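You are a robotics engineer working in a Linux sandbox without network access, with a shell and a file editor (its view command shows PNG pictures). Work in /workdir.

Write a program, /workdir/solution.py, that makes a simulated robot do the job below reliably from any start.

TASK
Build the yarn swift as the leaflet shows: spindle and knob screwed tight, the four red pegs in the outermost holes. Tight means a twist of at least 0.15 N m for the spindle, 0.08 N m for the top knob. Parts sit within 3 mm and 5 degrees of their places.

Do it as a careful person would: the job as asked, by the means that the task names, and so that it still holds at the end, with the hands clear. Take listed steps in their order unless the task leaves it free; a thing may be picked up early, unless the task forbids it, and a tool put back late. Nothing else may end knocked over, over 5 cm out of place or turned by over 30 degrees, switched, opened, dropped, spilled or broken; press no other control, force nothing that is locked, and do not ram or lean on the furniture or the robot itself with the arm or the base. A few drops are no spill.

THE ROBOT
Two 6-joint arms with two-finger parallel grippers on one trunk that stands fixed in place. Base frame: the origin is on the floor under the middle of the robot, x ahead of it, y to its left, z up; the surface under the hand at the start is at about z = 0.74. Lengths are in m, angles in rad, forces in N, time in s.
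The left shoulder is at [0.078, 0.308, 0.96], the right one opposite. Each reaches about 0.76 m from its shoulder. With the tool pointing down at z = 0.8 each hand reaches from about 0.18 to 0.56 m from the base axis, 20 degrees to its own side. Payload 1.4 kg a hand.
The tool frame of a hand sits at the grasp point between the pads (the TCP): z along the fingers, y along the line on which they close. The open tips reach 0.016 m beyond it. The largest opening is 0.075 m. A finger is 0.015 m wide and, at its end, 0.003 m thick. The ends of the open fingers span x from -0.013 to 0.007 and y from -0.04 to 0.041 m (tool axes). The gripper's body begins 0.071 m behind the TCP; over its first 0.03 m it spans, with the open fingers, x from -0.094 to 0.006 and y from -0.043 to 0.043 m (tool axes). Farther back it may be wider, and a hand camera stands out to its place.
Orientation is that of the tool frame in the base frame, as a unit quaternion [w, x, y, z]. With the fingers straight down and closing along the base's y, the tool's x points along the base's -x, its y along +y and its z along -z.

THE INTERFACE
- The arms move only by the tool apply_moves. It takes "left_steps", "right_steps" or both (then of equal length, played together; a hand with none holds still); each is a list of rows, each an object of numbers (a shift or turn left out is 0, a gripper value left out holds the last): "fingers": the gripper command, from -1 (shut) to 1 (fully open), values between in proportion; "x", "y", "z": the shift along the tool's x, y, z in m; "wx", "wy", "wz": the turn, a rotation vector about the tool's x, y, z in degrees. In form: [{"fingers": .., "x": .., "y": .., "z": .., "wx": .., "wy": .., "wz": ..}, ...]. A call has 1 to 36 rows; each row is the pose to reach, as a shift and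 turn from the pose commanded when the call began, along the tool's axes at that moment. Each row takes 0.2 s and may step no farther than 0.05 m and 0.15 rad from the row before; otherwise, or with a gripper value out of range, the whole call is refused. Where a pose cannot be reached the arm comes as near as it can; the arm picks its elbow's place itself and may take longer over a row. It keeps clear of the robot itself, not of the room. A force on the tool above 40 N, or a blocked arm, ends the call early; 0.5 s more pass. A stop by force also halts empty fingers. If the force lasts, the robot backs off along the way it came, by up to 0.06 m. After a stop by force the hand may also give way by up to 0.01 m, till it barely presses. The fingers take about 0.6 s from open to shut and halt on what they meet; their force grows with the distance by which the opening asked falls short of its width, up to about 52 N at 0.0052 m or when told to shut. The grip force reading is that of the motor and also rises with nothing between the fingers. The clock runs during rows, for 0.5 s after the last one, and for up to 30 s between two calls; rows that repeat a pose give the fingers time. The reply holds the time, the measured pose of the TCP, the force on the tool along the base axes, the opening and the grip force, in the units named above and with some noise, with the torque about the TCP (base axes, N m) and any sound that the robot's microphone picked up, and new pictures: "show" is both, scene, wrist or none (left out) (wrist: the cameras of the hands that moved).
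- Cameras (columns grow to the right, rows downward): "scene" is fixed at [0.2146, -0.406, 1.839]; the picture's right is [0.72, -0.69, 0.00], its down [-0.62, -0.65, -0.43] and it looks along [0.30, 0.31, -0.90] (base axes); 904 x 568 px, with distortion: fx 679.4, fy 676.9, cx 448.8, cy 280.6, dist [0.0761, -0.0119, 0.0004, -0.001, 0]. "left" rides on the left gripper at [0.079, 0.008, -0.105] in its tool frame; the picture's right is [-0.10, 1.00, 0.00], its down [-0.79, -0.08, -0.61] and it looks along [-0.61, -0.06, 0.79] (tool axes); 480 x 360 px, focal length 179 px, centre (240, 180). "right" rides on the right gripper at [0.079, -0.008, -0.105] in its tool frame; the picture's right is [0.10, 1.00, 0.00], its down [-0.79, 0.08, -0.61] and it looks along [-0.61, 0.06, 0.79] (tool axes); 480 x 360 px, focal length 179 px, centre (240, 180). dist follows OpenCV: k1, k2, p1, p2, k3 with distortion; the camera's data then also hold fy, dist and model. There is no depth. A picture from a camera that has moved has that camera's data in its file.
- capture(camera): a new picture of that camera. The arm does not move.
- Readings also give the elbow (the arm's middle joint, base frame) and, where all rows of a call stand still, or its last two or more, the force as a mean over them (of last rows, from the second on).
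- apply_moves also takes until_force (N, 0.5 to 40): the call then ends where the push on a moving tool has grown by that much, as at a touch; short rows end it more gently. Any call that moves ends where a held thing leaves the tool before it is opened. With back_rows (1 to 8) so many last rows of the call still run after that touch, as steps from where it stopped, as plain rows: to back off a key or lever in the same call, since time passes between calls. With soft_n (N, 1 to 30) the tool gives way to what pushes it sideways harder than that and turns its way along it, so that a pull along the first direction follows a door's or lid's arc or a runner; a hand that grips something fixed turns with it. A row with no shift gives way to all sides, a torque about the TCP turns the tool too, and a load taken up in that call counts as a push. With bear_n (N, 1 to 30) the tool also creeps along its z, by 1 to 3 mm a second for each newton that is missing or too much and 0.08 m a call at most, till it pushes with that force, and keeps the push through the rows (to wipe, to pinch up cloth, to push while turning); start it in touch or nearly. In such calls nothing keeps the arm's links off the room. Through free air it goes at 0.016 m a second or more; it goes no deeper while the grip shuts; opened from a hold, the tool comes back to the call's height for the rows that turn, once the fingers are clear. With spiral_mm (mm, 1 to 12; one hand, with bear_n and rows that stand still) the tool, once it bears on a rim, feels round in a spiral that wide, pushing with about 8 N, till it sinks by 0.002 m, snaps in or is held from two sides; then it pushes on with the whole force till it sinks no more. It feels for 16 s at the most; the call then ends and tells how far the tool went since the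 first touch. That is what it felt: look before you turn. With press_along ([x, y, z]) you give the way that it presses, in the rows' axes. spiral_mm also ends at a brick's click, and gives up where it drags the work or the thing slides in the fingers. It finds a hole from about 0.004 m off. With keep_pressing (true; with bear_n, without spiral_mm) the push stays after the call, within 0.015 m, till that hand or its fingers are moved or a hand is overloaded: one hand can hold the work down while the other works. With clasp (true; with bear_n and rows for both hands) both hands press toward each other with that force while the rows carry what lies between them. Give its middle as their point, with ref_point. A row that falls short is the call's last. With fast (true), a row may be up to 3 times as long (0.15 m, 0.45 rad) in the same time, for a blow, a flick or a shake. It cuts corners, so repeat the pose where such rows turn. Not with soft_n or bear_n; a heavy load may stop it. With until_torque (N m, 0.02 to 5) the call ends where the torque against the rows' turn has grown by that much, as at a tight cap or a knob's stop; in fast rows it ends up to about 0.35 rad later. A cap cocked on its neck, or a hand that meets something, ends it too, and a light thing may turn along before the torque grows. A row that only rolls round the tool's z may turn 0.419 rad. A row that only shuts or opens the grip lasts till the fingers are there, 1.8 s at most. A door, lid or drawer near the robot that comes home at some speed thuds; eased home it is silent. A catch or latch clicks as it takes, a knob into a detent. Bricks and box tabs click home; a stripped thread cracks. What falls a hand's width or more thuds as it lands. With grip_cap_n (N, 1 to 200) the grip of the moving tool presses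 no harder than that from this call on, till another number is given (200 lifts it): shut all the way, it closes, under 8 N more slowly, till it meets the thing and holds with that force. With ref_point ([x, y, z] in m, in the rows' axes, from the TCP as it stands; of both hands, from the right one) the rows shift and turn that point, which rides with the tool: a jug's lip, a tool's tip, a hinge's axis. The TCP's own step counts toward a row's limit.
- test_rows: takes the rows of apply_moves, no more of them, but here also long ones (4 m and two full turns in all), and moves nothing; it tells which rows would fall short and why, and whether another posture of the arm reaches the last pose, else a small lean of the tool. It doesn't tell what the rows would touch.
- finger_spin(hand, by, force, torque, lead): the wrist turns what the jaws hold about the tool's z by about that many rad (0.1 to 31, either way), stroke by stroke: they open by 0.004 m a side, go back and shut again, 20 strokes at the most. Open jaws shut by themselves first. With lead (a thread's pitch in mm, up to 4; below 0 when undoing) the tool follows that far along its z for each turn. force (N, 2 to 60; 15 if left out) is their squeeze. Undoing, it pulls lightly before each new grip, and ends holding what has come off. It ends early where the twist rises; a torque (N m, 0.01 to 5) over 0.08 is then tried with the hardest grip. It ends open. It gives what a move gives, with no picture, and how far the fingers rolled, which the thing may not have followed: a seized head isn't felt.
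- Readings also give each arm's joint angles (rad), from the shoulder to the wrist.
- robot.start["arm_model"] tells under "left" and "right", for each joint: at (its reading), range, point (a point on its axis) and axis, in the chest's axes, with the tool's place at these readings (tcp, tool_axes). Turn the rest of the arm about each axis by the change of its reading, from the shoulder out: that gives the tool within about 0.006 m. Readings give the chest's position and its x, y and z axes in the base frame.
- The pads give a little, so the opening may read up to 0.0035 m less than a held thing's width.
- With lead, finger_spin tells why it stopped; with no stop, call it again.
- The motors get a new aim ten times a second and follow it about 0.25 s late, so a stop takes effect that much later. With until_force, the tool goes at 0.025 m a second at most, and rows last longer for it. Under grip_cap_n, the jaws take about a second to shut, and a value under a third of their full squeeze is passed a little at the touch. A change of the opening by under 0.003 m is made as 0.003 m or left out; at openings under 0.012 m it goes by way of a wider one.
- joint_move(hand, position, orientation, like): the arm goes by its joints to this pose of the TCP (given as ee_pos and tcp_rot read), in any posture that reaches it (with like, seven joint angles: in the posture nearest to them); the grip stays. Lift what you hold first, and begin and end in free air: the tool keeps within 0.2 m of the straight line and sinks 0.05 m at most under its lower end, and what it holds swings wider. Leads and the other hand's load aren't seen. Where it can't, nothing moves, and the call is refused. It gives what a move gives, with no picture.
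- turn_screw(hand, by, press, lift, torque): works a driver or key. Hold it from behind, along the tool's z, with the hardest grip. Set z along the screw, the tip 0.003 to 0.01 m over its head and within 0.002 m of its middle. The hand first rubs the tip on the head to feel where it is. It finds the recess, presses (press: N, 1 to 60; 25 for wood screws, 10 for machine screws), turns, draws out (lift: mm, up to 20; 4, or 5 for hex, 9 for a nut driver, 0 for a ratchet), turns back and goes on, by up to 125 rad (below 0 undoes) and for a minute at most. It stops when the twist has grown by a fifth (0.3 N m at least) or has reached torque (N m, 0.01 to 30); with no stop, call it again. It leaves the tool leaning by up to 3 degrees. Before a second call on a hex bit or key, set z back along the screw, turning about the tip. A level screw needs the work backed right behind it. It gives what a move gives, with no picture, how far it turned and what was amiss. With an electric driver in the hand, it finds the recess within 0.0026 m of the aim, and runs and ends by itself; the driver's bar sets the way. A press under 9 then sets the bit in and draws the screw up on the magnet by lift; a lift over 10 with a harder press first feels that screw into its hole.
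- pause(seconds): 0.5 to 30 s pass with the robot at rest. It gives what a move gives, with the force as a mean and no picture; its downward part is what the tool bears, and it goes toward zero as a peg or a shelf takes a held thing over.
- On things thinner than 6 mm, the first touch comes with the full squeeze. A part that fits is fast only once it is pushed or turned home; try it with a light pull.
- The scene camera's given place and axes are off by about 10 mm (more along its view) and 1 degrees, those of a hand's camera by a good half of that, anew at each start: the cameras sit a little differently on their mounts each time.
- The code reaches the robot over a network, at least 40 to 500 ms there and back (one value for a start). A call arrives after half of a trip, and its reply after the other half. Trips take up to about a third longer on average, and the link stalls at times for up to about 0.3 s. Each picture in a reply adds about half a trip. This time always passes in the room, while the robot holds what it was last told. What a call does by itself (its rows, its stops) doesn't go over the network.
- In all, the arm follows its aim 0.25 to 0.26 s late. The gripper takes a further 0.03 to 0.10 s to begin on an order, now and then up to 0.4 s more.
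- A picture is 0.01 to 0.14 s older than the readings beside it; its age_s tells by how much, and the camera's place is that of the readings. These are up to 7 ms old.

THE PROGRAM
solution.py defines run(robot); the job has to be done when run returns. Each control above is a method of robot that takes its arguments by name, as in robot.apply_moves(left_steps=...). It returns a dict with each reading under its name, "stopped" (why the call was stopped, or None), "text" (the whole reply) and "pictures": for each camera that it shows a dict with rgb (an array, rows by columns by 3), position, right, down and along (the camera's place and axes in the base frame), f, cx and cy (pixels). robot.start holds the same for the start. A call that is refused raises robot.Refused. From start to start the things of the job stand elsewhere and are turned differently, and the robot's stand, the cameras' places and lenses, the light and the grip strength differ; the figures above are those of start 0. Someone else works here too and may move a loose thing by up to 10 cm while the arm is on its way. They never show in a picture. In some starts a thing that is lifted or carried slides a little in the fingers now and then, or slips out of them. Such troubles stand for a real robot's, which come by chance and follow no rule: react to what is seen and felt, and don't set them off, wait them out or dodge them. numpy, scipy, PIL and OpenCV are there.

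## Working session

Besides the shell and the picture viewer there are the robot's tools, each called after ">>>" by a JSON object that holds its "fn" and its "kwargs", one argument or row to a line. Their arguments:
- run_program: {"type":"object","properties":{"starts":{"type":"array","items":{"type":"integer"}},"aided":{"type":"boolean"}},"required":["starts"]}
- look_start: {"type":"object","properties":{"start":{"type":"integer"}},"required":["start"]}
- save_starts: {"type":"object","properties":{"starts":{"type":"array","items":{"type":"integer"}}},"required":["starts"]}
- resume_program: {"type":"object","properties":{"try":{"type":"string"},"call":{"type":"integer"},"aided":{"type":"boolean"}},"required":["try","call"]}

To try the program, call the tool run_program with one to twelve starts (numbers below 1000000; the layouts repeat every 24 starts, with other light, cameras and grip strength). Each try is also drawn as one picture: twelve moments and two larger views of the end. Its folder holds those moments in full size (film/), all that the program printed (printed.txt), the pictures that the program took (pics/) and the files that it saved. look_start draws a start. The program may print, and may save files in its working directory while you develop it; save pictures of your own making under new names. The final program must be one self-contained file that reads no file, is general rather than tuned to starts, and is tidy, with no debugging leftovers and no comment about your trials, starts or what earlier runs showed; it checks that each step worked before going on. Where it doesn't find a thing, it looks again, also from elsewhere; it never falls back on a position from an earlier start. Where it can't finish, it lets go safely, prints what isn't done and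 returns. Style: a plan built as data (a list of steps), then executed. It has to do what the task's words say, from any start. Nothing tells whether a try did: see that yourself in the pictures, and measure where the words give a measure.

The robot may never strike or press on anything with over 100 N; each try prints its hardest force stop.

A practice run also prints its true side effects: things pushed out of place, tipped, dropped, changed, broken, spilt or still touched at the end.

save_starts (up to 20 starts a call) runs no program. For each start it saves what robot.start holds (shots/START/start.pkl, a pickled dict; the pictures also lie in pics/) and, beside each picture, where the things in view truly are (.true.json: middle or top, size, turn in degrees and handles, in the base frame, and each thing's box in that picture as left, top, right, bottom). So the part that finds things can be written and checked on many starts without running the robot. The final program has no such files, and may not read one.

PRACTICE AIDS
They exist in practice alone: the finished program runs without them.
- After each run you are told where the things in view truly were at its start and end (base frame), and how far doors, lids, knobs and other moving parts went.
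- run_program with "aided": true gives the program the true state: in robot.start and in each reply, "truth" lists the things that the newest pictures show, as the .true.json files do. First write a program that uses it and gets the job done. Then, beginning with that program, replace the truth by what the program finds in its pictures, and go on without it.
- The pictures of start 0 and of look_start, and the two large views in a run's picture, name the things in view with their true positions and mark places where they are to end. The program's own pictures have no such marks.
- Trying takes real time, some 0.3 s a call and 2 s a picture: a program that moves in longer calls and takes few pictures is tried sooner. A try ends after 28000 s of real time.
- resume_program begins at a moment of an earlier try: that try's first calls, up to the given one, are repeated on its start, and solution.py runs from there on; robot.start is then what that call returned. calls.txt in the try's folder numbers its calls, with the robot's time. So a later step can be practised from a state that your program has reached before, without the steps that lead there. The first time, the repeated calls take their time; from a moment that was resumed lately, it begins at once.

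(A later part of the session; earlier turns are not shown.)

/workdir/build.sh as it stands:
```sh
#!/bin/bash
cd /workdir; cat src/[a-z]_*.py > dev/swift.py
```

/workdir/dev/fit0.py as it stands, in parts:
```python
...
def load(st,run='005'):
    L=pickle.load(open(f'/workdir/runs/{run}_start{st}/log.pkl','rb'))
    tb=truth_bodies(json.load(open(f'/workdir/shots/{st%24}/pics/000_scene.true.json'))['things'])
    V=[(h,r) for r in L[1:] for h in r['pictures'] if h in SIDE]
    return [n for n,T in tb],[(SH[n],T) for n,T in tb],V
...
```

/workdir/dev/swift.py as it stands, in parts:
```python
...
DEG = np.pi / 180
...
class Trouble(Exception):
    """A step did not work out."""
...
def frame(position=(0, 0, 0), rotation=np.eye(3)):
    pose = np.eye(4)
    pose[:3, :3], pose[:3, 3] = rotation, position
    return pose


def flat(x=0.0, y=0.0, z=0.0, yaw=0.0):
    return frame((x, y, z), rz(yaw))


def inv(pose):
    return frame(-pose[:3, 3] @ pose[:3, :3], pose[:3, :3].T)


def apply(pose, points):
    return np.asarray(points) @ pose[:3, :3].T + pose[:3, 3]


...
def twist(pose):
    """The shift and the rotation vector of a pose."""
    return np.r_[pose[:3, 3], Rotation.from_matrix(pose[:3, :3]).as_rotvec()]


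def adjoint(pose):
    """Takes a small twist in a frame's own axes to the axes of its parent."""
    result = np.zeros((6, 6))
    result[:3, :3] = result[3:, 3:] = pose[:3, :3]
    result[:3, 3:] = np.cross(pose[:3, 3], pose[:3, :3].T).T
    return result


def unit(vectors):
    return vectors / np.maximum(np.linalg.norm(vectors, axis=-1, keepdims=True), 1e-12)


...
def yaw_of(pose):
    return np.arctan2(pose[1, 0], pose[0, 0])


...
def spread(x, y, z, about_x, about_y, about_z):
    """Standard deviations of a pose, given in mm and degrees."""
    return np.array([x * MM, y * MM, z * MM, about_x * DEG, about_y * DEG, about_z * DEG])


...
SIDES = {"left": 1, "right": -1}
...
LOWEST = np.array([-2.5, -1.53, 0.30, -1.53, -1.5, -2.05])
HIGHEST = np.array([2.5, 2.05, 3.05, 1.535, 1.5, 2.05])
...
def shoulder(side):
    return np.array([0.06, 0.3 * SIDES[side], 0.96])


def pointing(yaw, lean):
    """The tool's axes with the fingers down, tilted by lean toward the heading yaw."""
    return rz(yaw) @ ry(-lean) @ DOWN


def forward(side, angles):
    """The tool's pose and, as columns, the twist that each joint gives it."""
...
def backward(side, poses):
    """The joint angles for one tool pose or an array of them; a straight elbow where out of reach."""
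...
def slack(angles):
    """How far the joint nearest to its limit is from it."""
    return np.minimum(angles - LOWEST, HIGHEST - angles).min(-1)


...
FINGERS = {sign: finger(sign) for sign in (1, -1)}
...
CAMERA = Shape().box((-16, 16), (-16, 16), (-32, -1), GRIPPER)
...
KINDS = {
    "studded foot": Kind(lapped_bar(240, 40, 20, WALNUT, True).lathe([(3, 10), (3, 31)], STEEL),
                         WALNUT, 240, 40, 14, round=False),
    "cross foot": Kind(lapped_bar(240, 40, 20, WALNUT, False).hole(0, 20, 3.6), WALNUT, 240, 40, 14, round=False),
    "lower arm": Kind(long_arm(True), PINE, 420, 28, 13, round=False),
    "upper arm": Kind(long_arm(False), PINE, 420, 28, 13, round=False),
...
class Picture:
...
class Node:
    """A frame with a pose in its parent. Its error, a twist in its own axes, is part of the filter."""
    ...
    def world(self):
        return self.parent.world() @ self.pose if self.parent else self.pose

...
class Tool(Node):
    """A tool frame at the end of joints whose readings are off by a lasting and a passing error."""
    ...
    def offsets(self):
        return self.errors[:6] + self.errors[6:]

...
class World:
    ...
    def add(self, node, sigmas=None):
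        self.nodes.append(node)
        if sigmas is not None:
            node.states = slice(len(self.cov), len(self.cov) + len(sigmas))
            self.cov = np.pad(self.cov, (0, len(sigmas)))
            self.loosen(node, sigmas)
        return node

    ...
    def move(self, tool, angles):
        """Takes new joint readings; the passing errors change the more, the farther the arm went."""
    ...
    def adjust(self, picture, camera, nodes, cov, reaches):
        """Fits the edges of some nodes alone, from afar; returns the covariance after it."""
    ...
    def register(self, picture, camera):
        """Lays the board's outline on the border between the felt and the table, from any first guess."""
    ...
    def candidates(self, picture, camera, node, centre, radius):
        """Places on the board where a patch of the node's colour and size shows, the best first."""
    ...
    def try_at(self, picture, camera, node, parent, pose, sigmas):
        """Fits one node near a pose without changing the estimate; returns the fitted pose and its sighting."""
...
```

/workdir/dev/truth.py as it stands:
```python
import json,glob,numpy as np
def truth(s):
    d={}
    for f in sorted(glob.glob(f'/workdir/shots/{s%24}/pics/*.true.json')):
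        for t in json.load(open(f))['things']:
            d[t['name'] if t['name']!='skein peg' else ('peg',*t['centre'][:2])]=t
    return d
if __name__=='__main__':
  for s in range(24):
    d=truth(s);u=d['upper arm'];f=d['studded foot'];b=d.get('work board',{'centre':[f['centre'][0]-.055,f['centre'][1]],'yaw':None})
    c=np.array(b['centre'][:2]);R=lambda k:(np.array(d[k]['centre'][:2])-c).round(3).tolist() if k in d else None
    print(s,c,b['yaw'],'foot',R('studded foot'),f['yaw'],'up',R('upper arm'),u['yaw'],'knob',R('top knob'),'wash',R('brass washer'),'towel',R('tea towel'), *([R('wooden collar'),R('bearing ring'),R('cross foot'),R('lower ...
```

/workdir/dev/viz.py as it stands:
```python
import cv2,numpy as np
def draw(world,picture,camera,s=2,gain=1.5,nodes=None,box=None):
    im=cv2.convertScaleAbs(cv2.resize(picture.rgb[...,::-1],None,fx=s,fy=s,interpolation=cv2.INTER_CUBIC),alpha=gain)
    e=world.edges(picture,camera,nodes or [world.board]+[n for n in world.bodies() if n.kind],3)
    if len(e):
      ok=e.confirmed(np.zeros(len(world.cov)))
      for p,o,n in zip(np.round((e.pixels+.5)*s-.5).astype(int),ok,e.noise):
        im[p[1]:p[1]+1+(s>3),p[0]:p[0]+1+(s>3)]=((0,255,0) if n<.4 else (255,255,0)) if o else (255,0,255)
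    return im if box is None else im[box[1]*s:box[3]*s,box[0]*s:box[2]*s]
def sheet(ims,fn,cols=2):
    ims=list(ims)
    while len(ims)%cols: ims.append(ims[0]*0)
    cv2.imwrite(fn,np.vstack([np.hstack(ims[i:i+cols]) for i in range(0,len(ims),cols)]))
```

```bash
cd /workdir && cat > src/d_hands.py <<'E'

# ---------------------------------------------------------------------------------------------
# Hands
# ---------------------------------------------------------------------------------------------

WIDEST = 0.075
FRICTION = np.array([3, 12, 6, 4, 4, 4]) * 1e-3     # how far each joint trails its command
STIFFNESS = np.array([80, 80, 80, 10, 10, 10])      # N m for each radian by which it trails
ROW = ("x", "y", "z", "wx", "wy", "wz")


def eased(count):
    """Shares of a way that begins and ends slowly."""
    shares = np.arange(1, count + 1) / count
    return shares * shares * (3 - 2 * shares)


def raised(pose, height):
    return flat(z=height) @ pose


def line(start, end, shares):
    turn = twist(inv(start) @ end)[3:]
    return np.array([frame(start[:3, 3] + share * (end - start)[:3, 3],
                           start[:3, :3] @ cv2.Rodrigues(share * turn)[0]) for share in shares])


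class Hand:
    """An arm with its gripper and camera. Poses are true ones, as far as the world estimate knows."""

    def __init__(self, robot, world, side):
        self.robot, self.world, self.side = robot, world, side
        sign = SIDES[side]
        along = unit(np.array([-0.6084, -0.06 * sign, 0.7913]))
        down = unit(np.cross(along, [-0.0977 * sign, 0.9952, 0]))
        mount = frame((0.0795, 0.0075 * sign, -0.105), np.c_[np.cross(down, along), down, along])
        self.stand = world.add(Node("stand", None, flat(0.011, 0, -0.004)), spread(10, 5, 4, 0.4, 0.4, 0.1))
        self.tool = world.add(Tool(side, self.stand, self.reading(robot.start)), np.r_[Tool.OFFSETS, Tool.WOBBLE])
        self.camera = world.add(Node("camera", self.tool, mount, CAMERA), spread(6, 6, 6, 0.35, 0.35, 0.35))
        self.fingers = {sign: world.add(Node("finger", self.tool, np.eye(4), FINGERS[sign])) for sign in FINGERS}
        self.aim = self.command = self.tool.angles
        self.held = None
        self.read(robot.start)

    @property
    def pose(self):
        return self.tool.world()

    def reading(self, reply):
        w, *xyz = reply[f"{self.side}_tcp_rot"]
        return backward(self.side, frame(reply[f"{self.side}_ee_pos"], Rotation.from_quat([*xyz, w]).as_matrix()))

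    def read(self, reply):
        self.world.move(self.tool, self.reading(reply))
        self.opening = reply[f"{self.side}_gripper_width"]
        self.wrench = np.r_[reply[f"{self.side}_force"], reply[f"{self.side}_wrist_torque"]]
        self.snapshot = reply["pictures"].get(self.side)
        for sign, node in self.fingers.items():
            node.pose = flat(y=sign * self.opening / 2)

    def angles(self, poses):
        """The joint readings at which the tool truly has these poses."""
        return backward(self.side, inv(self.stand.world()) @ poses) - self.tool.offsets()

    def pose_at(self, angles):
        return self.stand.world() @ forward(self.side, angles + self.tool.offsets())[0]

    def bias(self, point, force, torque=(0, 0, 0)):
        """How far the joints must be told beyond where they are to exert a wrench at a point."""
        screws = adjoint(self.stand.world()) @ self.tool.screws
        return np.r_[force, np.cross(point, force) + torque] @ screws / STIFFNESS

    def send(self, commands, opening=None, **options):
        """Plays joint commands as rows, with as many rows between them as the step limits ask for."""
        path = [self.command]
        for command in commands:
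            step = twist(inv(forward(self.side, path[-1])[0]) @ forward(self.side, command)[0])
            count = 1 + int(max(np.linalg.norm(step[:3]) / 0.045, np.linalg.norm(step[3:]) / 0.14))
            path += list(np.linspace(path[-1], command, count + 1)[1:])
        path = np.clip(path[1:], LOWEST + 0.003, HIGHEST - 0.003)
        grip = {} if opening is None else {"fingers": float(np.clip(2 * opening / WIDEST - 1, -1, 1))}
        for chunk in np.array_split(path, 1 + (len(path) - 1) // 36):
            origin = inv(forward(self.side, self.command)[0])
            steps = [twist(origin @ forward(self.side, angles)[0]) / np.repeat([1, DEG], 3) for angles in chunk]
            rows = [dict(zip(ROW, step.tolist()), **grip) for step in steps]
            reply = self.robot.apply_moves(**{f"{self.side}_steps": rows}, **options)
            self.command = chunk[-1]
            self.read(reply)
            if reply["stopped"] or "out of reach" in reply["text"]:
                self.anchor()
                raise Trouble(f"the {self.side} arm was stopped: {reply['stopped'] or 'out of reach'}")

    def anchor(self):
        """Sets the command to where the arm is, after a stop has left it unknown."""
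        self.aim = self.command = np.clip(self.tool.angles, LOWEST + 0.01, HIGHEST - 0.01)
        pose = forward(self.side, self.command)[0]
        orientation = np.roll(Rotation.from_matrix(pose[:3, :3]).as_quat(), 1).tolist()
        self.read(self.robot.joint_move(hand=self.side, position=pose[:3, 3].tolist(), orientation=orientation))

    def follow(self, path, bias=0, **options):
        """Goes through joint angles, leading each joint by its friction in the way that it has to go."""
        at, commands = self.tool.angles, []
        for angles in path:
            ahead = angles - at
            commands.append(angles + FRICTION * np.tanh(ahead / 0.001) + bias)
            at = angles - np.clip(ahead, -0.001, 0.001)
        self.aim = path[-1]
        self.send(commands + commands[-1:], **options)

    def glide(self, pose, speed=0.1, **options):
        """Goes straight to a pose."""
        way = twist(inv(self.pose) @ pose)
        count = 2 + int(max(np.linalg.norm(way[:3]) / speed, np.linalg.norm(way[3:]) / (5 * speed)) / 0.2)
        self.follow(self.angles(line(self.pose, pose, eased(count))), **options)

    def swing(self, angles, **options):
        """Goes to joint angles with all joints in step."""
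        count = 3 + int(abs(angles - self.tool.angles).max() / 0.09)
        self.follow(self.tool.angles + np.outer(eased(count), angles - self.tool.angles), **options)

    def grip(self, opening, **options):
        self.send([self.command] * 2, opening, **options)

    def picture(self):
        data, self.snapshot = self.snapshot, None
        return Picture(data or self.robot.capture(camera=self.side)["pictures"][self.side])
E
cat > dev/harness.py <<'E'
import pickle,time,sys,os
import numpy as np
np.set_printoptions(precision=3,suppress=True,linewidth=200)
class Logged:
    """robot wrapper that records each call"""
    def __init__(s,robot,n0=0):
        s.robot=robot;s.start=robot.start;s.Refused=robot.Refused;s.log=[('start',{},robot.start)];s.n=n0;s.last=robot.start;s.truth={}
        s.note(robot.start)
    def note(s,r):
        if r.get('truth'): s.things=r['truth']
    def __getattr__(s,name):
        if name.startswith('__'): raise AttributeError(name)
        f=getattr(s.robot,name)
        def call(**kw):
            r=f(**kw);s.n+=1;s.log.append((name,kw,r));s.note(r)
            if name!='capture':
                s.last=r
                ex=[l for l in r['text'].split('\n') if l and not (':' in l and l.split(':')[0] in r)]
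                if ex or r['stopped']: print(f'   [{s.n}]',name,r['stopped'],ex)
            return r
        return call
    def save(s): pickle.dump(s.log,open('log.pkl','wb'))
E
cat > solution.py <<'E'
import sys; sys.path.insert(0,'/workdir/dev')
from swift import *
from harness import *
def view(hand,point,heading,lean,dist):
    R=pointing(heading,lean);d=R@unit(np.array([-np.sin(.4),0,np.cos(.4)]))
    return frame(point-dist*d-R@hand.camera.pose[:3,3],R)
def run(robot):
    robot=Logged(robot);W=World();H={s:Hand(robot,W,s) for s in ('right','left')}
    try:
        for h in H.values():
            pic=h.picture();W.cov,seen=W.adjust(pic,h.camera,list(h.fingers.values()),W.cov,(24,12,5,3))
            if h.side=='right': W.register(pic,h.camera)
        for side,spots in (('right',[(0,-.3),(0.04,-.2),(-.04,-.05)]),('left',[(0.07,.25),(-.04,.1),(0.03,-.03)])):
            h=H[side];home=h.tool.angles
            for x,y in spots:
                p=apply(W.board.world(),[x,y,0]);d=p-shoulder(side);hd=np.arctan2(d[1],d[0])
                for lean in np.arange(-10,45,5)*DEG:
                    q=h.angles(view(h,p,hd,lean,.3))
                    if slack(q)>.05: break
                h.swing(q,show='wrist');s=W.register(h.picture(),h.camera);print(side,round(lean/DEG),h.pose[:3,3],s)
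            h.swing(home)
    finally: robot.save()
E
./build.sh
```

```text
(no output)
```

>>> {"fn": "run_program", "kwargs": {
  "starts": [0,21,5,14],
  "aided": true
}}

```text
start 0: the program ran to its end; ended at 24 s after 8 calls; force stops 0; side effects: none; picture: runs/009_start0/film.png
truly, at the start (base frame, m): studded foot middle [0.495, -0.001, 0.763], turned -89.0 degrees; cross foot middle [0.493, -0.336, 0.758], turned 1.0 degrees; wooden collar middle [0.575, -0.199, 0.768], turned -89.0 degrees; bearing ring middle [0.549, -0.259, 0.752], turned 30.0 degrees; lower arm middle [0.288, -0.006, 0.757], turned -89.0 degrees; upper arm middle [0.348, -0.005, 0.757], turned -89.0 degrees; brass washer middle [0.322, -0.276, 0.758], turned -89.0 degrees; skein peg middle [0.562, 0.326, 0.796], turned -89.0 degrees; skein peg middle [0.492, 0.324, 0.796], turned -89.0 degrees; skein peg middle [0.563, 0.271, 0.796], turned -89.0 degrees; skein peg middle [0.493, 0.269, 0.796], turned -89.0 degrees; spindle middle [0.565, 0.191, 0.788], turned -89.0 degrees; top knob middle [0.466, -0.257, 0.757], turned -89.0 degrees; tea towel middle [0.402, 0.501, 0.76], its own corners [[0.445, 0.488, 0.741], [0.481, 0.608, 0.742], [0.404, 0.588, 0.742], [0.287, 0.444, 0.741]], 24% lying open; work board middle [0.44, -0.003, 0.752], turned -89.0 degrees; swift leaflet middle [0.745, -0.34, 0.873], turned -90.0 degrees
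truly, at the end (base frame, m): studded foot middle [0.495, -0.001, 0.763], turned -89.0 degrees; cross foot middle [0.493, -0.336, 0.758], turned 1.0 degrees; wooden collar middle [0.575, -0.199, 0.768], turned -89.0 degrees; bearing ring middle [0.549, -0.259, 0.752], turned 30.0 degrees; lower arm middle [0.288, -0.006, 0.757], turned -89.0 degrees; upper arm middle [0.348, -0.005, 0.757], turned -89.0 degrees; brass washer middle [0.322, -0.276, 0.758], turned -89.0 degrees; skein peg middle [0.562, 0.326, 0.796], turned -89.0 degrees; skein peg middle [0.492, 0.324, 0.796], turned -89.0 degrees; skein peg middle [0.563, 0.271, 0.796], turned -89.0 degrees; skein peg middle [0.493, 0.269, 0.796], turned -89.0 degrees; spindle middle [0.565, 0.191, 0.788], turned -89.0 degrees; top knob middle [0.466, -0.257, 0.757], turned -89.0 degrees; tea towel middle [0.402, 0.501, 0.76], its own corners [[0.445, 0.488, 0.741], [0.481, 0.608, 0.742], [0.404, 0.588, 0.742], [0.287, 0.444, 0.741]], 24% lying open; work board middle [0.44, -0.003, 0.752], turned -89.0 degrees; swift leaflet middle [0.745, -0.34, 0.873], turned -90.0 degrees
right -5 [ 0.44  -0.287  0.924] Sighting(count=62, share=np.float64(0.967741935483871), strayed=False)
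right 0 [ 0.462 -0.198  0.919] Sighting(count=73, share=np.float64(0.7945205479452054), strayed=False)
right 0 [ 0.381 -0.064  0.921] Sighting(count=95, share=np.float64(0.9263157894736842), strayed=False)
left 0 [0.493 0.254 0.916] Sighting(count=72, share=np.float64(0.9305555555555556), strayed=False)
left -5 [0.395 0.111 0.911] Sighting(count=121, share=np.float64(0.7851239669421488), strayed=False)
left 10 [0.428 0.012 0.903] Sighting(count=97, share=np.float64(0.8247422680412371), strayed=False)

start 21: the program ran to its end; ended at 28 s after 8 calls; force stops 0; side effects: none; picture: runs/009_start21/film.png
truly, at the start (base frame, m): studded foot middle [0.537, 0.166, 0.763], turned -92.0 degrees; cross foot middle [0.517, -0.169, 0.758], turned -2.0 degrees; wooden collar middle [0.621, 0.019, 0.768], turned -23.0 degrees; bearing ring middle [0.419, -0.268, 0.744], turned 15.0 degrees; lower arm middle [0.33, 0.172, 0.757], turned -92.0 degrees; upper arm middle [0.39, 0.17, 0.757], turned -92.0 degrees; brass washer middle [0.349, -0.098, 0.758], turned -92.0 degrees; skein peg middle [0.622, 0.488, 0.796], turned -92.0 degrees; skein peg middle [0.552, 0.491, 0.796], turned -92.0 degrees; skein peg middle [0.62, 0.434, 0.796], turned -92.0 degrees; skein peg middle [0.55, 0.436, 0.796], turned -92.0 degrees; spindle middle [0.618, 0.354, 0.788], turned -92.0 degrees; top knob middle [0.494, -0.088, 0.757], turned -92.0 degrees; tea towel middle [0.452, 0.651, 0.76], its own corners [[0.495, 0.638, 0.741], [0.531, 0.758, 0.742], [0.454, 0.738, 0.742], [0.337, 0.594, 0.741]], 24% lying open
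truly, at the end (base frame, m): studded foot middle [0.537, 0.166, 0.763], turned -92.0 degrees; cross foot middle [0.517, -0.169, 0.758], turned -2.0 degrees; wooden collar middle [0.621, 0.019, 0.768], turned -23.0 degrees; bearing ring middle [0.419, -0.268, 0.744], turned 15.0 degrees; lower arm middle [0.33, 0.172, 0.757], turned -92.0 degrees; upper arm middle [0.39, 0.17, 0.757], turned -92.0 degrees; brass washer middle [0.349, -0.098, 0.758], turned -92.0 degrees; skein peg middle [0.622, 0.488, 0.796], turned -92.0 degrees; skein peg middle [0.552, 0.491, 0.796], turned -92.0 degrees; skein peg middle [0.62, 0.434, 0.796], turned -92.0 degrees; skein peg middle [0.55, 0.436, 0.796], turned -92.0 degrees; spindle middle [0.618, 0.354, 0.788], turned -92.0 degrees; top knob middle [0.494, -0.088, 0.757], turned -92.0 degrees; tea towel middle [0.452, 0.651, 0.76], its own corners [[0.495, 0.638, 0.741], [0.531, 0.758, 0.742], [0.454, 0.738, 0.742], [0.337, 0.594, 0.741]], 24% lying open
right 0 [ 0.439 -0.113  0.913] Sighting(count=106, share=np.float64(0.8773584905660378), strayed=False)
right 10 [ 0.468 -0.049  0.908] Sighting(count=100, share=np.float64(0.79), strayed=False)
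right 15 [0.389 0.076 0.906] Sighting(count=89, share=np.float64(0.8426966292134831), strayed=False)
left 5 [0.524 0.407 0.916] Sighting(count=74, share=np.float64(0.9324324324324325), strayed=False)
left -10 [0.438 0.264 0.914] Sighting(count=115, share=np.float64(0.808695652173913), strayed=False)
left 5 [0.463 0.15  0.908] Sighting(count=84, share=np.float64(0.7261904761904762), strayed=False)

start 5: the program ran to its end; ended at 25 s after 8 calls; force stops 0; side effects: none; picture: runs/009_start5/film.png
truly, at the start (base frame, m): studded foot middle [0.537, 0.06, 0.763], turned -91.0 degrees; cross foot middle [0.519, -0.275, 0.758], turned -1.0 degrees; wooden collar middle [0.473, -0.052, 0.768], turned -4.0 degrees; bearing ring middle [0.51, -0.366, 0.744], turned -124.0 degrees; lower arm middle [0.33, 0.065, 0.757], turned -91.0 degrees; upper arm middle [0.39, 0.064, 0.757], turned -91.0 degrees; brass washer middle [0.35, -0.206, 0.758], turned -91.0 degrees; skein peg middle [0.62, 0.383, 0.796], turned -91.0 degrees; skein peg middle [0.551, 0.385, 0.796], turned -91.0 degrees; skein peg middle [0.619, 0.328, 0.796], turned -91.0 degrees; skein peg middle [0.549, 0.33, 0.796], turned -91.0 degrees; spindle middle [0.617, 0.248, 0.788], turned -91.0 degrees; top knob middle [0.496, -0.194, 0.757], turned -91.0 degrees; tea towel middle [0.452, 0.551, 0.76], its own corners [[0.495, 0.538, 0.741], [0.531, 0.658, 0.742], [0.454, 0.638, 0.742], [0.337, 0.494, 0.741]], 24% lying open; work board middle [0.482, 0.061, 0.752], turned -91.0 degrees
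truly, at the end (base frame, m): studded foot middle [0.537, 0.06, 0.763], turned -91.0 degrees; cross foot middle [0.519, -0.275, 0.758], turned -1.0 degrees; wooden collar middle [0.473, -0.052, 0.768], turned -4.0 degrees; bearing ring middle [0.51, -0.366, 0.744], turned -124.0 degrees; lower arm middle [0.33, 0.065, 0.757], turned -91.0 degrees; upper arm middle [0.39, 0.064, 0.757], turned -91.0 degrees; brass washer middle [0.35, -0.206, 0.758], turned -91.0 degrees; skein peg middle [0.62, 0.383, 0.796], turned -91.0 degrees; skein peg middle [0.551, 0.385, 0.796], turned -91.0 degrees; skein peg middle [0.619, 0.328, 0.796], turned -91.0 degrees; skein peg middle [0.549, 0.33, 0.796], turned -91.0 degrees; spindle middle [0.617, 0.248, 0.788], turned -91.0 degrees; top knob middle [0.496, -0.194, 0.757], turned -91.0 degrees; tea towel middle [0.452, 0.551, 0.76], its own corners [[0.495, 0.538, 0.741], [0.531, 0.658, 0.742], [0.454, 0.638, 0.742], [0.337, 0.494, 0.741]], 24% lying open; work board middle [0.482, 0.061, 0.752], turned -91.0 degrees
right 0 [ 0.442 -0.236  0.923] Sighting(count=80, share=np.float64(0.8875), strayed=False)
right 5 [ 0.466 -0.15   0.918] Sighting(count=85, share=np.float64(0.8352941176470589), strayed=False)
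right 5 [ 0.394 -0.011  0.919] Sighting(count=88, share=np.float64(0.9772727272727273), strayed=False)
left 5 [0.521 0.307 0.91 ] Sighting(count=72, share=np.float64(0.9722222222222222), strayed=False)
left -5 [0.429 0.16  0.908] Sighting(count=117, share=np.float64(0.7863247863247863), strayed=False)
left 5 [0.47  0.047 0.902] Sighting(count=99, share=np.float64(0.8686868686868687), strayed=False)

start 14: the program crashed; ended at 9 s after 4 calls; force stops 0; side effects: none; picture: runs/009_start14/film.png
truly, at the start (base frame, m): studded foot middle [0.435, 0.16, 0.763], turned -90.0 degrees; cross foot middle [0.424, -0.175, 0.758], turned 0.0 degrees; wooden collar middle [0.501, -0.017, 0.768], turned 33.0 degrees; bearing ring middle [0.347, -0.257, 0.744], turned 179.0 degrees; lower arm middle [0.228, 0.161, 0.757], turned -90.0 degrees; upper arm middle [0.288, 0.161, 0.757], turned -90.0 degrees; brass washer middle [0.254, -0.109, 0.758], turned -90.0 degrees; skein peg middle [0.512, 0.485, 0.796], turned -90.0 degrees; skein peg middle [0.442, 0.485, 0.796], turned -90.0 degrees; skein peg middle [0.511, 0.43, 0.796], turned -90.0 degrees; skein peg middle [0.441, 0.43, 0.796], turned -90.0 degrees; spindle middle [0.511, 0.35, 0.788], turned -90.0 degrees; top knob middle [0.399, -0.095, 0.757], turned -90.0 degrees; work board middle [0.38, 0.16, 0.752], turned -90.0 degrees; swift leaflet middle [0.688, -0.136, 0.873], turned -88.0 degrees
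truly, at the end (base frame, m): studded foot middle [0.435, 0.16, 0.763], turned -90.0 degrees; cross foot middle [0.424, -0.175, 0.758], turned 0.0 degrees; wooden collar middle [0.501, -0.017, 0.768], turned 33.0 degrees; bearing ring middle [0.347, -0.257, 0.744], turned 179.0 degrees; lower arm middle [0.228, 0.161, 0.757], turned -90.0 degrees; upper arm middle [0.288, 0.161, 0.757], turned -90.0 degrees; brass washer middle [0.254, -0.109, 0.758], turned -90.0 degrees; skein peg middle [0.512, 0.485, 0.796], turned -90.0 degrees; skein peg middle [0.442, 0.485, 0.796], turned -90.0 degrees; skein peg middle [0.511, 0.43, 0.796], turned -90.0 degrees; skein peg middle [0.441, 0.43, 0.796], turned -90.0 degrees; spindle middle [0.511, 0.35, 0.788], turned -90.0 degrees; top knob middle [0.399, -0.095, 0.757], turned -90.0 degrees; work board middle [0.38, 0.16, 0.752], turned -90.0 degrees; swift leaflet middle [0.688, -0.136, 0.873], turned -88.0 degrees
right -10 [ 0.371 -0.144  0.92 ] Sighting(count=99, share=np.float64(0.8585858585858586), strayed=False)
right 0 [ 0.389 -0.065  0.913] Sighting(count=108, share=np.float64(0.8888888888888888), strayed=False)
Traceback (most recent call last):
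  File "solution.py", line 20, in run
    h.swing(q,show='wrist');s=W.register(h.picture(),h.camera);print(side,round(lean/DEG),h.pose[:3,3],s)
    ~~~~~~~^^^^^^^^^^^^^^^^
  File "/workdir/dev/swift.py", line 943, in swing
    self.follow(self.tool.angles + np.outer(eased(count), angles - self.tool.angles), **options)
    ~~~~~~~~~~~^^^^^^^^^^^^^^^^^^^^^^^^^^^^^^^^^^^^^^^^^^^^^^^^^^^^^^^^^^^^^^^^^^^^^^^^^^^^^^^^^
  File "/workdir/dev/swift.py", line 932, in follow
    self.send(commands + commands[-1:], **options)
    ~~~~~~~~~^^^^^^^^^^^^^^^^^^^^^^^^^^^^^^^^^^^^^
  File "/workdir/dev/swift.py", line 914, in send
    self.anchor()
    ~~~~~~~~~~~^^
  File "/workdir/dev/swift.py", line 922, in anchor
    self.read(self.robot.joint_move(hand=self.side, position=pose[:3, 3].tolist(), orientation=orientation))
              ~~~~~~~~~~~~~~~~~~~~~^^^^^^^^^^^^^^^^^^^^^^^^^^^^^^^^^^^^^^^^^^^^^^^^^^^^^^^^^^^^^^^^^^^^^^^^
  File "/workdir/dev/harness.py", line 15, in call
    r=f(**kw);s.n+=1;s.log.append((name,kw,r));s.note(r)
Refused: it found no way there; nothing moved
```

```bash
cd /workdir && cat runs/009_start14/printed.txt | head -5; python - <<'E'
import pickle
L=pickle.load(open('runs/009_start14/log.pkl','rb'))
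print(L[-1][2]['text'])
for s in range(24):
    r=pickle.load(open(f'shots/{s}/start.pkl','rb'));print(s,r['left_ee_pos'],r['right_ee_pos'])
E
```

```text
right -10 [ 0.371 -0.144  0.92 ] Sighting(count=99, share=np.float64(0.8585858585858586), strayed=False)
right 0 [ 0.389 -0.065  0.913] Sighting(count=108, share=np.float64(0.8888888888888888), strayed=False)
Traceback (most recent call last):
time: 8.3
left_ee_pos: [0.3305, 0.2147, 0.9691]
left_tcp_rot: [-0.001, 0.0, 1.0, -0.004]
left_force: [-0.4, 0.4, 0.9]
left_wrist_torque: [-0.04, 0.02, -0.03]
left_gripper_width: 0.075
left_gripper_force: 0.0
left_joint angles: [0.262, 0.204, 0.0, 1.642, 1.293, 1.564, 0.262]
left_elbow: [0.1311, 0.281, 1.218]
right_ee_pos: [0.3058, 0.0716, 0.9096]
right_tcp_rot: [0.045, -0.44, 0.897, 0.03]
right_force: [-5.6, -8.0, -2.2]
right_wrist_torque: [0.05, -0.02, 0.01]
right_gripper_width: 0.075
right_gripper_force: 0.0
right_joint angles: [0.977, 0.812, 0.0, 0.955, 1.267, 1.564, 0.065]
right_elbow: [0.178, -0.125, 1.142]
right hand out of reach, approached as far as the arm can: row 6 (row 6: the arm would meet the other arm; short by 0.006 m and 0.017 rad)
right joints allow a turn about the tool's z of: [1.92, 0.0]
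chest position: [-0.0, -0.0002, 0.9599]
chest axes: [[1.0, 0.0, 0.0], [0.0, 1.0, 0.0], [0.0, 0.0, 1.0]]
0 [0.2874, 0.4239, 0.9658] [0.3425, -0.1945, 0.9691]
1 [0.2964, 0.4071, 0.9672] [0.3384, -0.3147, 0.9689]
2 [0.2843, 0.4362, 0.9674] [0.2974, -0.1509, 0.9688]
3 [0.2751, 0.4441, 1.0044] [0.3434, -0.1927, 0.9692]
4 [0.2806, 0.4362, 0.9684] [0.3423, -0.195, 0.969]
5 [0.2758, 0.439, 0.9932] [0.3103, -0.1333, 0.9722]
6 [0.2362, 0.4935, 0.9675] [0.2691, -0.0497, 0.9687]
7 [0.2858, 0.4294, 0.9665] [0.3417, -0.1962, 0.9689]
8 [0.2869, 0.423, 0.9677] [0.3229, -0.2266, 0.9679]
9 [0.2917, 0.4103, 0.9709] [0.3044, -0.2509, 1.017]
10 [0.2941, 0.4097, 0.9677] [0.3296, -0.2185, 0.9693]
11 [0.2742, 0.4479, 0.9673] [0.3696, -0.2047, 0.9679]
12 [0.2863, 0.4302, 0.9664] [0.2849, -0.1718, 1.0307]
13 [0.272, 0.449, 1.0045] [0.3479, -0.1871, 0.9692]
14 [0.3305, 0.2146, 0.9691] [0.321, -0.0897, 0.9694]
15 [0.3177, 0.1051, 0.9691] [0.3179, -0.2325, 0.9692]
16 [0.2559, 0.4667, 1.0184] [0.3055, -0.1329, 0.969]
17 [0.2806, 0.4381, 0.9668] [0.3015, -0.1402, 0.9689]
18 [0.3203, 0.09, 0.9699] [0.2866, -0.1709, 1.0286]
19 [0.2343, 0.4916, 1.0072] [0.3192, -0.0944, 0.9693]
20 [0.3019, 0.394, 0.9673] [0.2707, -0.2858, 0.9682]
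21 [0.2443, 0.4835, 1.0054] [0.2776, -0.4395, 0.9651]
22 [0.2801, 0.4396, 0.9678] [0.3037, -0.1367, 0.9694]
23 [0.2825, 0.4354, 0.9985] [0.3468, -0.1896, 0.9692]
```

View /workdir/runs/009_start14/film.png

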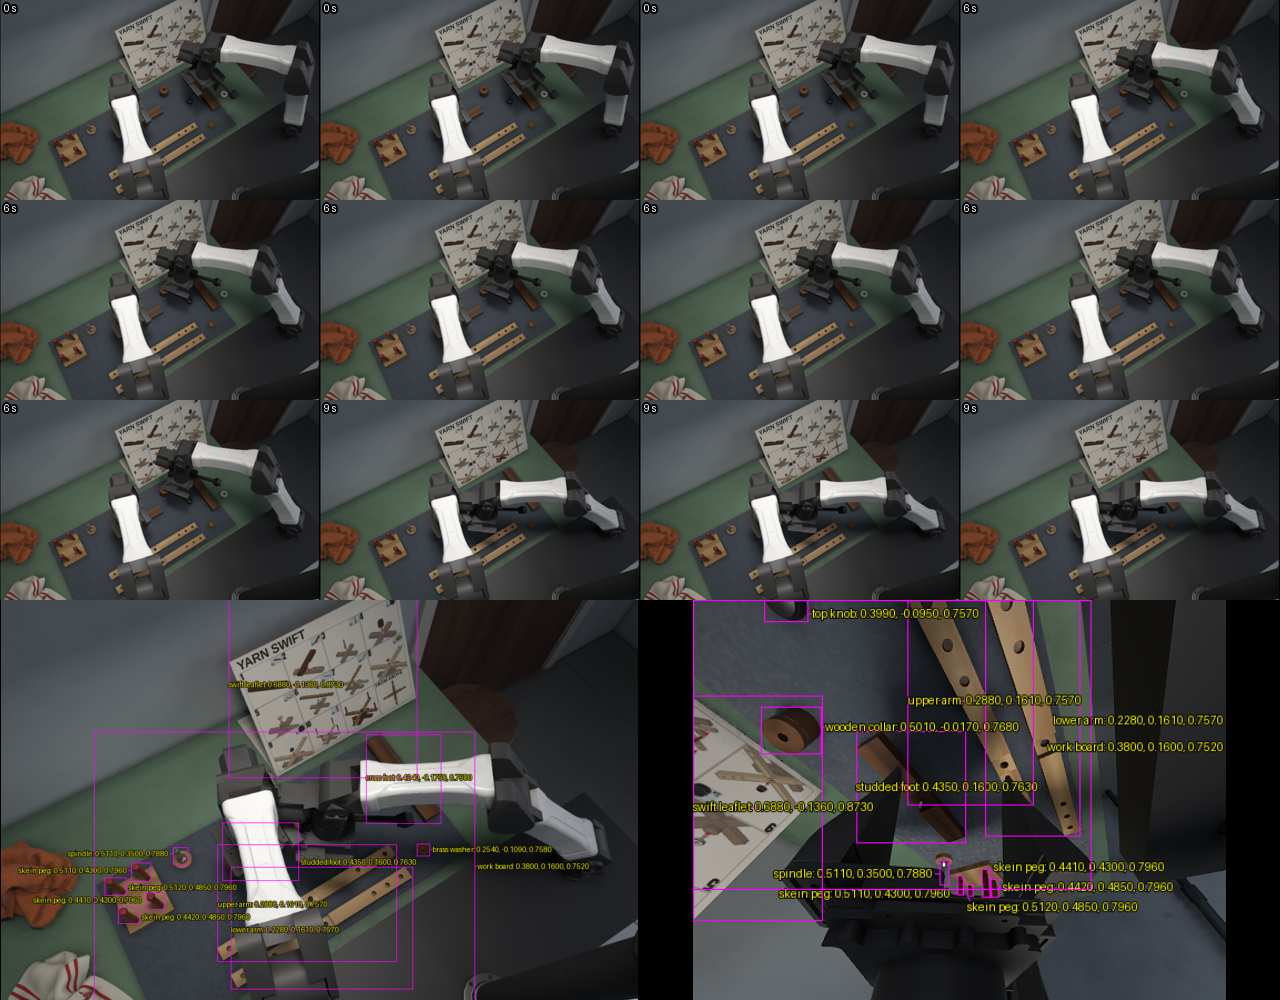

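```bash
cd /workdir && ls runs/009_start14/film runs/009_start5/film; python - <<'E'
import cv2,glob,numpy as np
fs=sorted(glob.glob('runs/009_start14/film/*'))
a=cv2.imread(fs[4]);print(a.shape)
b=cv2.imread(sorted(glob.glob('runs/009_start5/film/*'))[4])
g=lambda im:(255*(im/255.)**.55).astype(np.uint8)
h,w=a.shape[:2]
cv2.imwrite('tmp/w.png',np.hstack([cv2.resize(g(a[int(h*.1):int(h*.7),int(w*.3):int(w*.85)]),(700,480),interpolation=cv2.INTER_CUBIC),cv2.resize(g(b),(760,480))]))
E
```

```text
runs/009_start14/film:
00_0s.png
01_0s.png
02_0s.png
03_6s.png
04_6s.png
05_6s.png
06_6s.png
07_6s.png
08_6s.png
09_9s.png
10_9s.png
11_9s.png

runs/009_start5/film:
00_0s.png
01_0s.png
02_5s.png
03_5s.png
04_11s.png
05_11s.png
06_17s.png
07_17s.png
08_25s.png
09_25s.png
10_25s.png
11_25s.png
(400, 640, 3)
```

View /workdir/tmp/w.png

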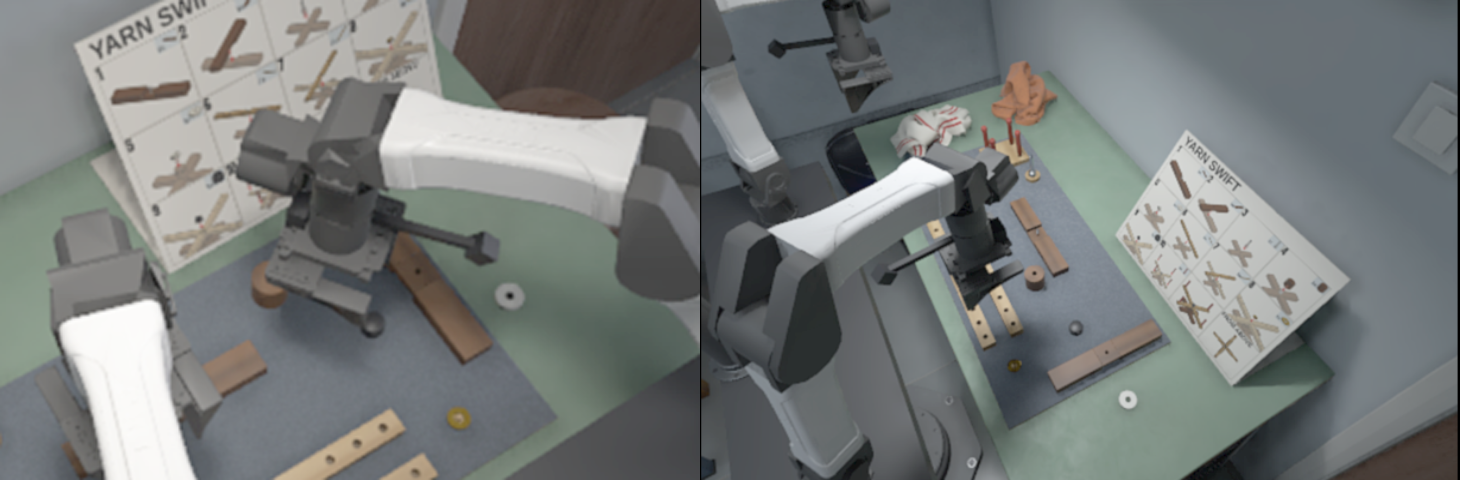

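```bash
cd /workdir && cat > tmp/t4.py <<'E'
import sys,pickle,time; sys.path.insert(0,'/workdir/dev')
from swift import *
from viz import *
from truth import truth
np.set_printoptions(precision=3,suppress=True,linewidth=200)
class R: pass
for s in map(int,sys.argv[1:]):
    L=pickle.load(open(f'runs/009_start{s}/log.pkl','rb'));robot=R();robot.start=L[0][2]
    W=World();H={k:Hand(robot,W,k) for k in ('right','left')}
    P={k:W.add(Node(k,W.board,np.eye(4),kind=v),np.zeros(6)) for k,v in KINDS.items() if k not in('peg','spindle')}
    for n in P.values(): n.known=False
    for h in H.values():
        pic=h.picture();W.cov,seen=W.adjust(pic,h.camera,list(h.fingers.values()),W.cov,(24,12,5,3))
        if h.side=='right': W.register(pic,h.camera)
    T=truth(s);f=T['studded foot'];B=flat(*f['centre'][:2],.748,(f['yaw']+90)*DEG)@flat(-.055)
    tr={k:apply(inv(B),v['centre'])[:2] for k,v in T.items()}
    ims=[]
    for name,kw,r in L[1:]:
        for h in H.values(): h.read(r)
        for side in r['pictures']:
            h=H[side];pic=h.picture();W.register(pic,h.camera);t0=time.time();print('--',side)
            for k,n in P.items():
                for c in W.candidates(pic,h.camera,n,(0,0),9):
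                    p,seen=W.try_at(pic,h.camera,n,W.board,c,spread(4,4,.3,0,0,0 if n.kind.round else 3))
                    near=min(tr,key=lambda t:np.linalg.norm(tr[t]-p[:2,3]))
                    if seen.share>.45: print(f'{k:15s}',p[:2,3],round(yaw_of(p)/DEG),seen.count,round(seen.share,2),'score',round(seen.count*(2*seen.share-1)),near,((p[:2,3]-tr[near])*1e3).round(1))
            print(round(time.time()-t0,1));ims.append(draw(W,pic,h.camera,1))
    sheet(ims,'tmp/w.png',3)
E
python tmp/t4.py 0
```

```text
-- right
studded foot    [ 0.044 -0.336] 0 131 0.79 score 77 cross foot [-3.2 -0.9]
studded foot    [0.055 0.003] 90 180 0.94 score 158 studded foot [0.1 2.7]
cross foot      [ 0.044 -0.336] 0 108 1.0 score 108 cross foot [-2.9 -0.8]
cross foot      [0.055 0.003] 90 153 0.9 score 121 studded foot [0.2 2.5]
cross foot      [-0.1   -0.088] 90 145 0.52 score 7 upper arm [ -7.5 -86.9]
lower arm       [-0.094 -0.057] 90 208 0.56 score 24 upper arm [ -1.7 -55.9]
upper arm       [-0.094 -0.057] 90 191 0.61 score 43 upper arm [ -1.6 -55.3]
spindle holder  [0.132 0.196] 0 43 0.91 score 35 spindle [3.3 4.9]
spindle holder  [ 0.129 -0.2  ] 0 46 0.52 score 2 wooden collar [-2.9 -0.6]
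collar          [ 0.131 -0.199] 0 65 0.91 score 53 wooden collar [-0.8  0.2]
ring            [ 0.103 -0.259] 0 53 0.75 score 27 bearing ring [-1.5  0.2]
washer          [-0.128 -0.269] 0 101 0.79 score 59 brass washer [-5.4  3.2]
knob            [ 0.019 -0.255] 0 52 0.85 score 36 top knob [-3.   0.8]
9.3
-- right
studded foot    [ 0.045 -0.336] 0 208 0.72 score 90 cross foot [-2.1 -0.7]
studded foot    [0.056 0.001] 90 162 0.95 score 146 studded foot [1. 1.]
studded foot    [-0.097  0.005] 90 231 0.51 score 3 upper arm [-5.4  6.9]
studded foot    [-0.098 -0.088] 90 251 0.53 score 17 upper arm [ -5.7 -86.9]
studded foot    [-0.098 -0.064] 90 266 0.47 score -14 upper arm [ -5.6 -62.9]
cross foot      [ 0.045 -0.336] 0 187 0.85 score 131 cross foot [-2.1 -0.7]
cross foot      [0.056 0.001] 90 143 0.91 score 117 studded foot [1.1 0.9]
cross foot      [-0.098  0.004] 90 196 0.58 score 32 upper arm [-5.5  5.3]
cross foot      [-0.098 -0.088] 90 211 0.64 score 59 upper arm [ -5.8 -86.9]
lower arm       [-0.092  0.001] 90 308 0.9 score 244 upper arm [0.4 2.6]
lower arm       [ 0.018 -0.33 ] 180 222 0.46 score -16 cross foot [-28.7   4.6]
upper arm       [-0.092  0.001] 90 293 1.0 score 293 upper arm [0.4 2.6]
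upper arm       [ 0.021 -0.33 ] 180 217 0.45 score -21 cross foot [-26.5   4.7]
peg block       [0.1   0.297] 179 71 0.75 score 35 ('peg', 0.563, 0.271) [-28.2  26.3]
spindle holder  [0.131 0.19 ] 0 51 0.88 score 39 spindle [ 3.2 -0.4]
spindle holder  [ 0.129 -0.198] 0 57 0.54 score 5 wooden collar [-2.5  0.9]
collar          [ 0.131 -0.2  ] 0 91 0.91 score 75 wooden collar [-0.5 -0.5]
ring            [ 0.104 -0.259] 0 47 0.81 score 29 bearing ring [-0.6 -0.4]
8.8
-- right
studded foot    [ 0.056 -0.   ] 90 140 0.91 score 114 studded foot [ 0.6 -0.2]
studded foot    [-0.158  0.09 ] 90 206 0.49 score -6 lower arm [-6.  91.1]
studded foot    [-0.158 -0.032] 90 224 0.58 score 34 lower arm [ -6.1 -30.2]
cross foot      [ 0.056 -0.   ] 90 133 0.87 score 99 studded foot [ 0.6 -0.2]
cross foot      [-0.098 -0.091] 90 147 0.48 score -5 upper arm [ -6.  -89.2]
cross foot      [-0.158  0.09 ] 90 176 0.55 score 18 lower arm [-6.1 91. ]
cross foot      [-0.158 -0.036] 90 194 0.65 score 58 lower arm [ -6.1 -34.6]
lower arm       [-0.152 -0.   ] 90 299 1.0 score 299 lower arm [-0.2  1.3]
lower arm       [-0.092 -0.001] 90 258 0.76 score 136 upper arm [0.2 0.9]
lower arm       [0.051 0.09 ] 90 163 0.47 score -9 studded foot [-4.4 89.7]
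upper arm       [-0.152 -0.   ] 90 281 0.94 score 249 lower arm [-0.2  1.2]
upper arm       [-0.092 -0.001] 90 251 0.81 score 157 upper arm [0.1 0.9]
upper arm       [0.051 0.09 ] 90 157 0.48 score -7 studded foot [-4.4 89.6]
peg block       [-0.122  0.166] 90 91 0.49 score -1 upper arm [-29.8 167.2]
peg block       [-0.122 -0.161] 91 74 0.62 score 18 brass washer [  1.2 111.1]
spindle holder  [0.131 0.191] 0 32 0.81 score 20 spindle [ 2.7 -0. ]
collar          [ 0.131 -0.201] 0 117 0.97 score 109 wooden collar [-0.1 -1.5]
ring            [ 0.104 -0.26 ] 0 92 0.75 score 46 bearing ring [-0.2 -1.6]
knob            [ 0.021 -0.256] 0 90 0.78 score 50 top knob [-0.7 -0.8]
8.7
-- left
studded foot    [ 0.051 -0.   ] 90 188 0.9 score 150 studded foot [-3.9 -0.3]
cross foot      [0.051 0.   ] 90 164 0.82 score 106 studded foot [-3.5  0.4]
upper arm       [ 0.046 -0.091] 90 195 0.48 score -9 studded foot [ -9.3 -90.6]
upper arm       [-0.093  0.224] 89 126 0.67 score 42 ('peg', 0.493, 0.269) [-151.   -45.9]
spindle holder  [0.129 0.19 ] 0 55 0.71 score 23 spindle [ 0.9 -1.1]
8.8
-- left
studded foot    [0.055 0.   ] 90 107 0.96 score 99 studded foot [-0.1  0.4]
studded foot    [-0.16   0.131] 90 125 0.47 score -7 lower arm [ -8.3 132.8]
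studded foot    [-0.087  0.091] 90 201 0.63 score 51 upper arm [ 5.3 92.1]
studded foot    [-0.087 -0.088] 90 177 0.53 score 9 upper arm [  5.3 -86.7]
studded foot    [-0.16   0.094] 90 135 0.48 score -5 lower arm [-7.7 95.1]
cross foot      [0.055 0.001] 90 92 0.88 score 70 studded foot [-0.1  1. ]
cross foot      [-0.16   0.131] 90 118 0.5 score 0 lower arm [ -7.8 132.8]
cross foot      [-0.087  0.091] 90 201 0.64 score 57 upper arm [ 5.4 92.1]
cross foot      [-0.087 -0.088] 90 157 0.59 score 27 upper arm [  5.3 -86.8]
cross foot      [-0.16   0.093] 90 130 0.48 score -6 lower arm [-7.7 94.1]
lower arm       [-0.153  0.001] 90 257 0.84 score 177 lower arm [-0.6  2.5]
lower arm       [-0.093  0.001] 90 336 0.94 score 298 upper arm [-0.6  2.4]
upper arm       [-0.153  0.001] 90 240 0.8 score 144 lower arm [-0.7  2.4]
upper arm       [-0.093  0.001] 90 322 1.0 score 322 upper arm [-0.6  2.5]
peg block       [0.085 0.305] 90 143 0.57 score 21 ('peg', 0.492, 0.324) [ 27.8 -20.2]
peg block       [ 0.111 -0.33 ] 179 21 0.67 score 7 cross foot [64.   5.2]
peg block       [-0.123 -0.165] 90 92 0.5 score 0 brass washer [ -0.3 106.9]
spindle holder  [0.131 0.191] 0 47 0.79 score 27 spindle [2.4 0.1]
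washer          [-0.126 -0.271] 0 43 0.84 score 29 brass washer [-3.4  1.4]
knob            [-0.061 -0.314] 0 56 0.52 score 2 brass washer [ 61.3 -41.6]
8.7
-- left
studded foot    [ 0.055 -0.001] 90 197 0.92 score 165 studded foot [-0.5 -0.7]
cross foot      [ 0.055 -0.001] 90 192 0.83 score 126 studded foot [-0.5 -0.8]
cross foot      [-0.099 -0.039] 90 128 0.48 score -4 upper arm [ -6.8 -37.2]
lower arm       [-0.093 -0.002] 90 185 0.89 score 143 upper arm [-0.7 -1. ]
upper arm       [-0.093 -0.   ] 90 166 1.0 score 166 upper arm [-0.7  1.4]
upper arm       [-0.153 -0.07 ] 90 202 0.5 score 0 lower arm [ -0.8 -68.8]
peg block       [-0.124 -0.165] 90 114 0.46 score -10 brass washer [ -0.8 107.3]
spindle holder  [0.131 0.19 ] 0 107 0.81 score 67 spindle [ 2.2 -0.6]
spindle holder  [ 0.168 -0.246] 0 28 0.46 score -2 wooden collar [ 36.8 -46.7]
ring            [ 0.26  -0.177] 0 21 0.48 score -1 wooden collar [128.1  22.6]
washer          [-0.126 -0.271] 0 46 0.67 score 16 brass washer [-3.2  0.5]
knob            [-0.061 -0.313] 0 50 0.56 score 6 brass washer [ 61.5 -41.4]
8.5
```

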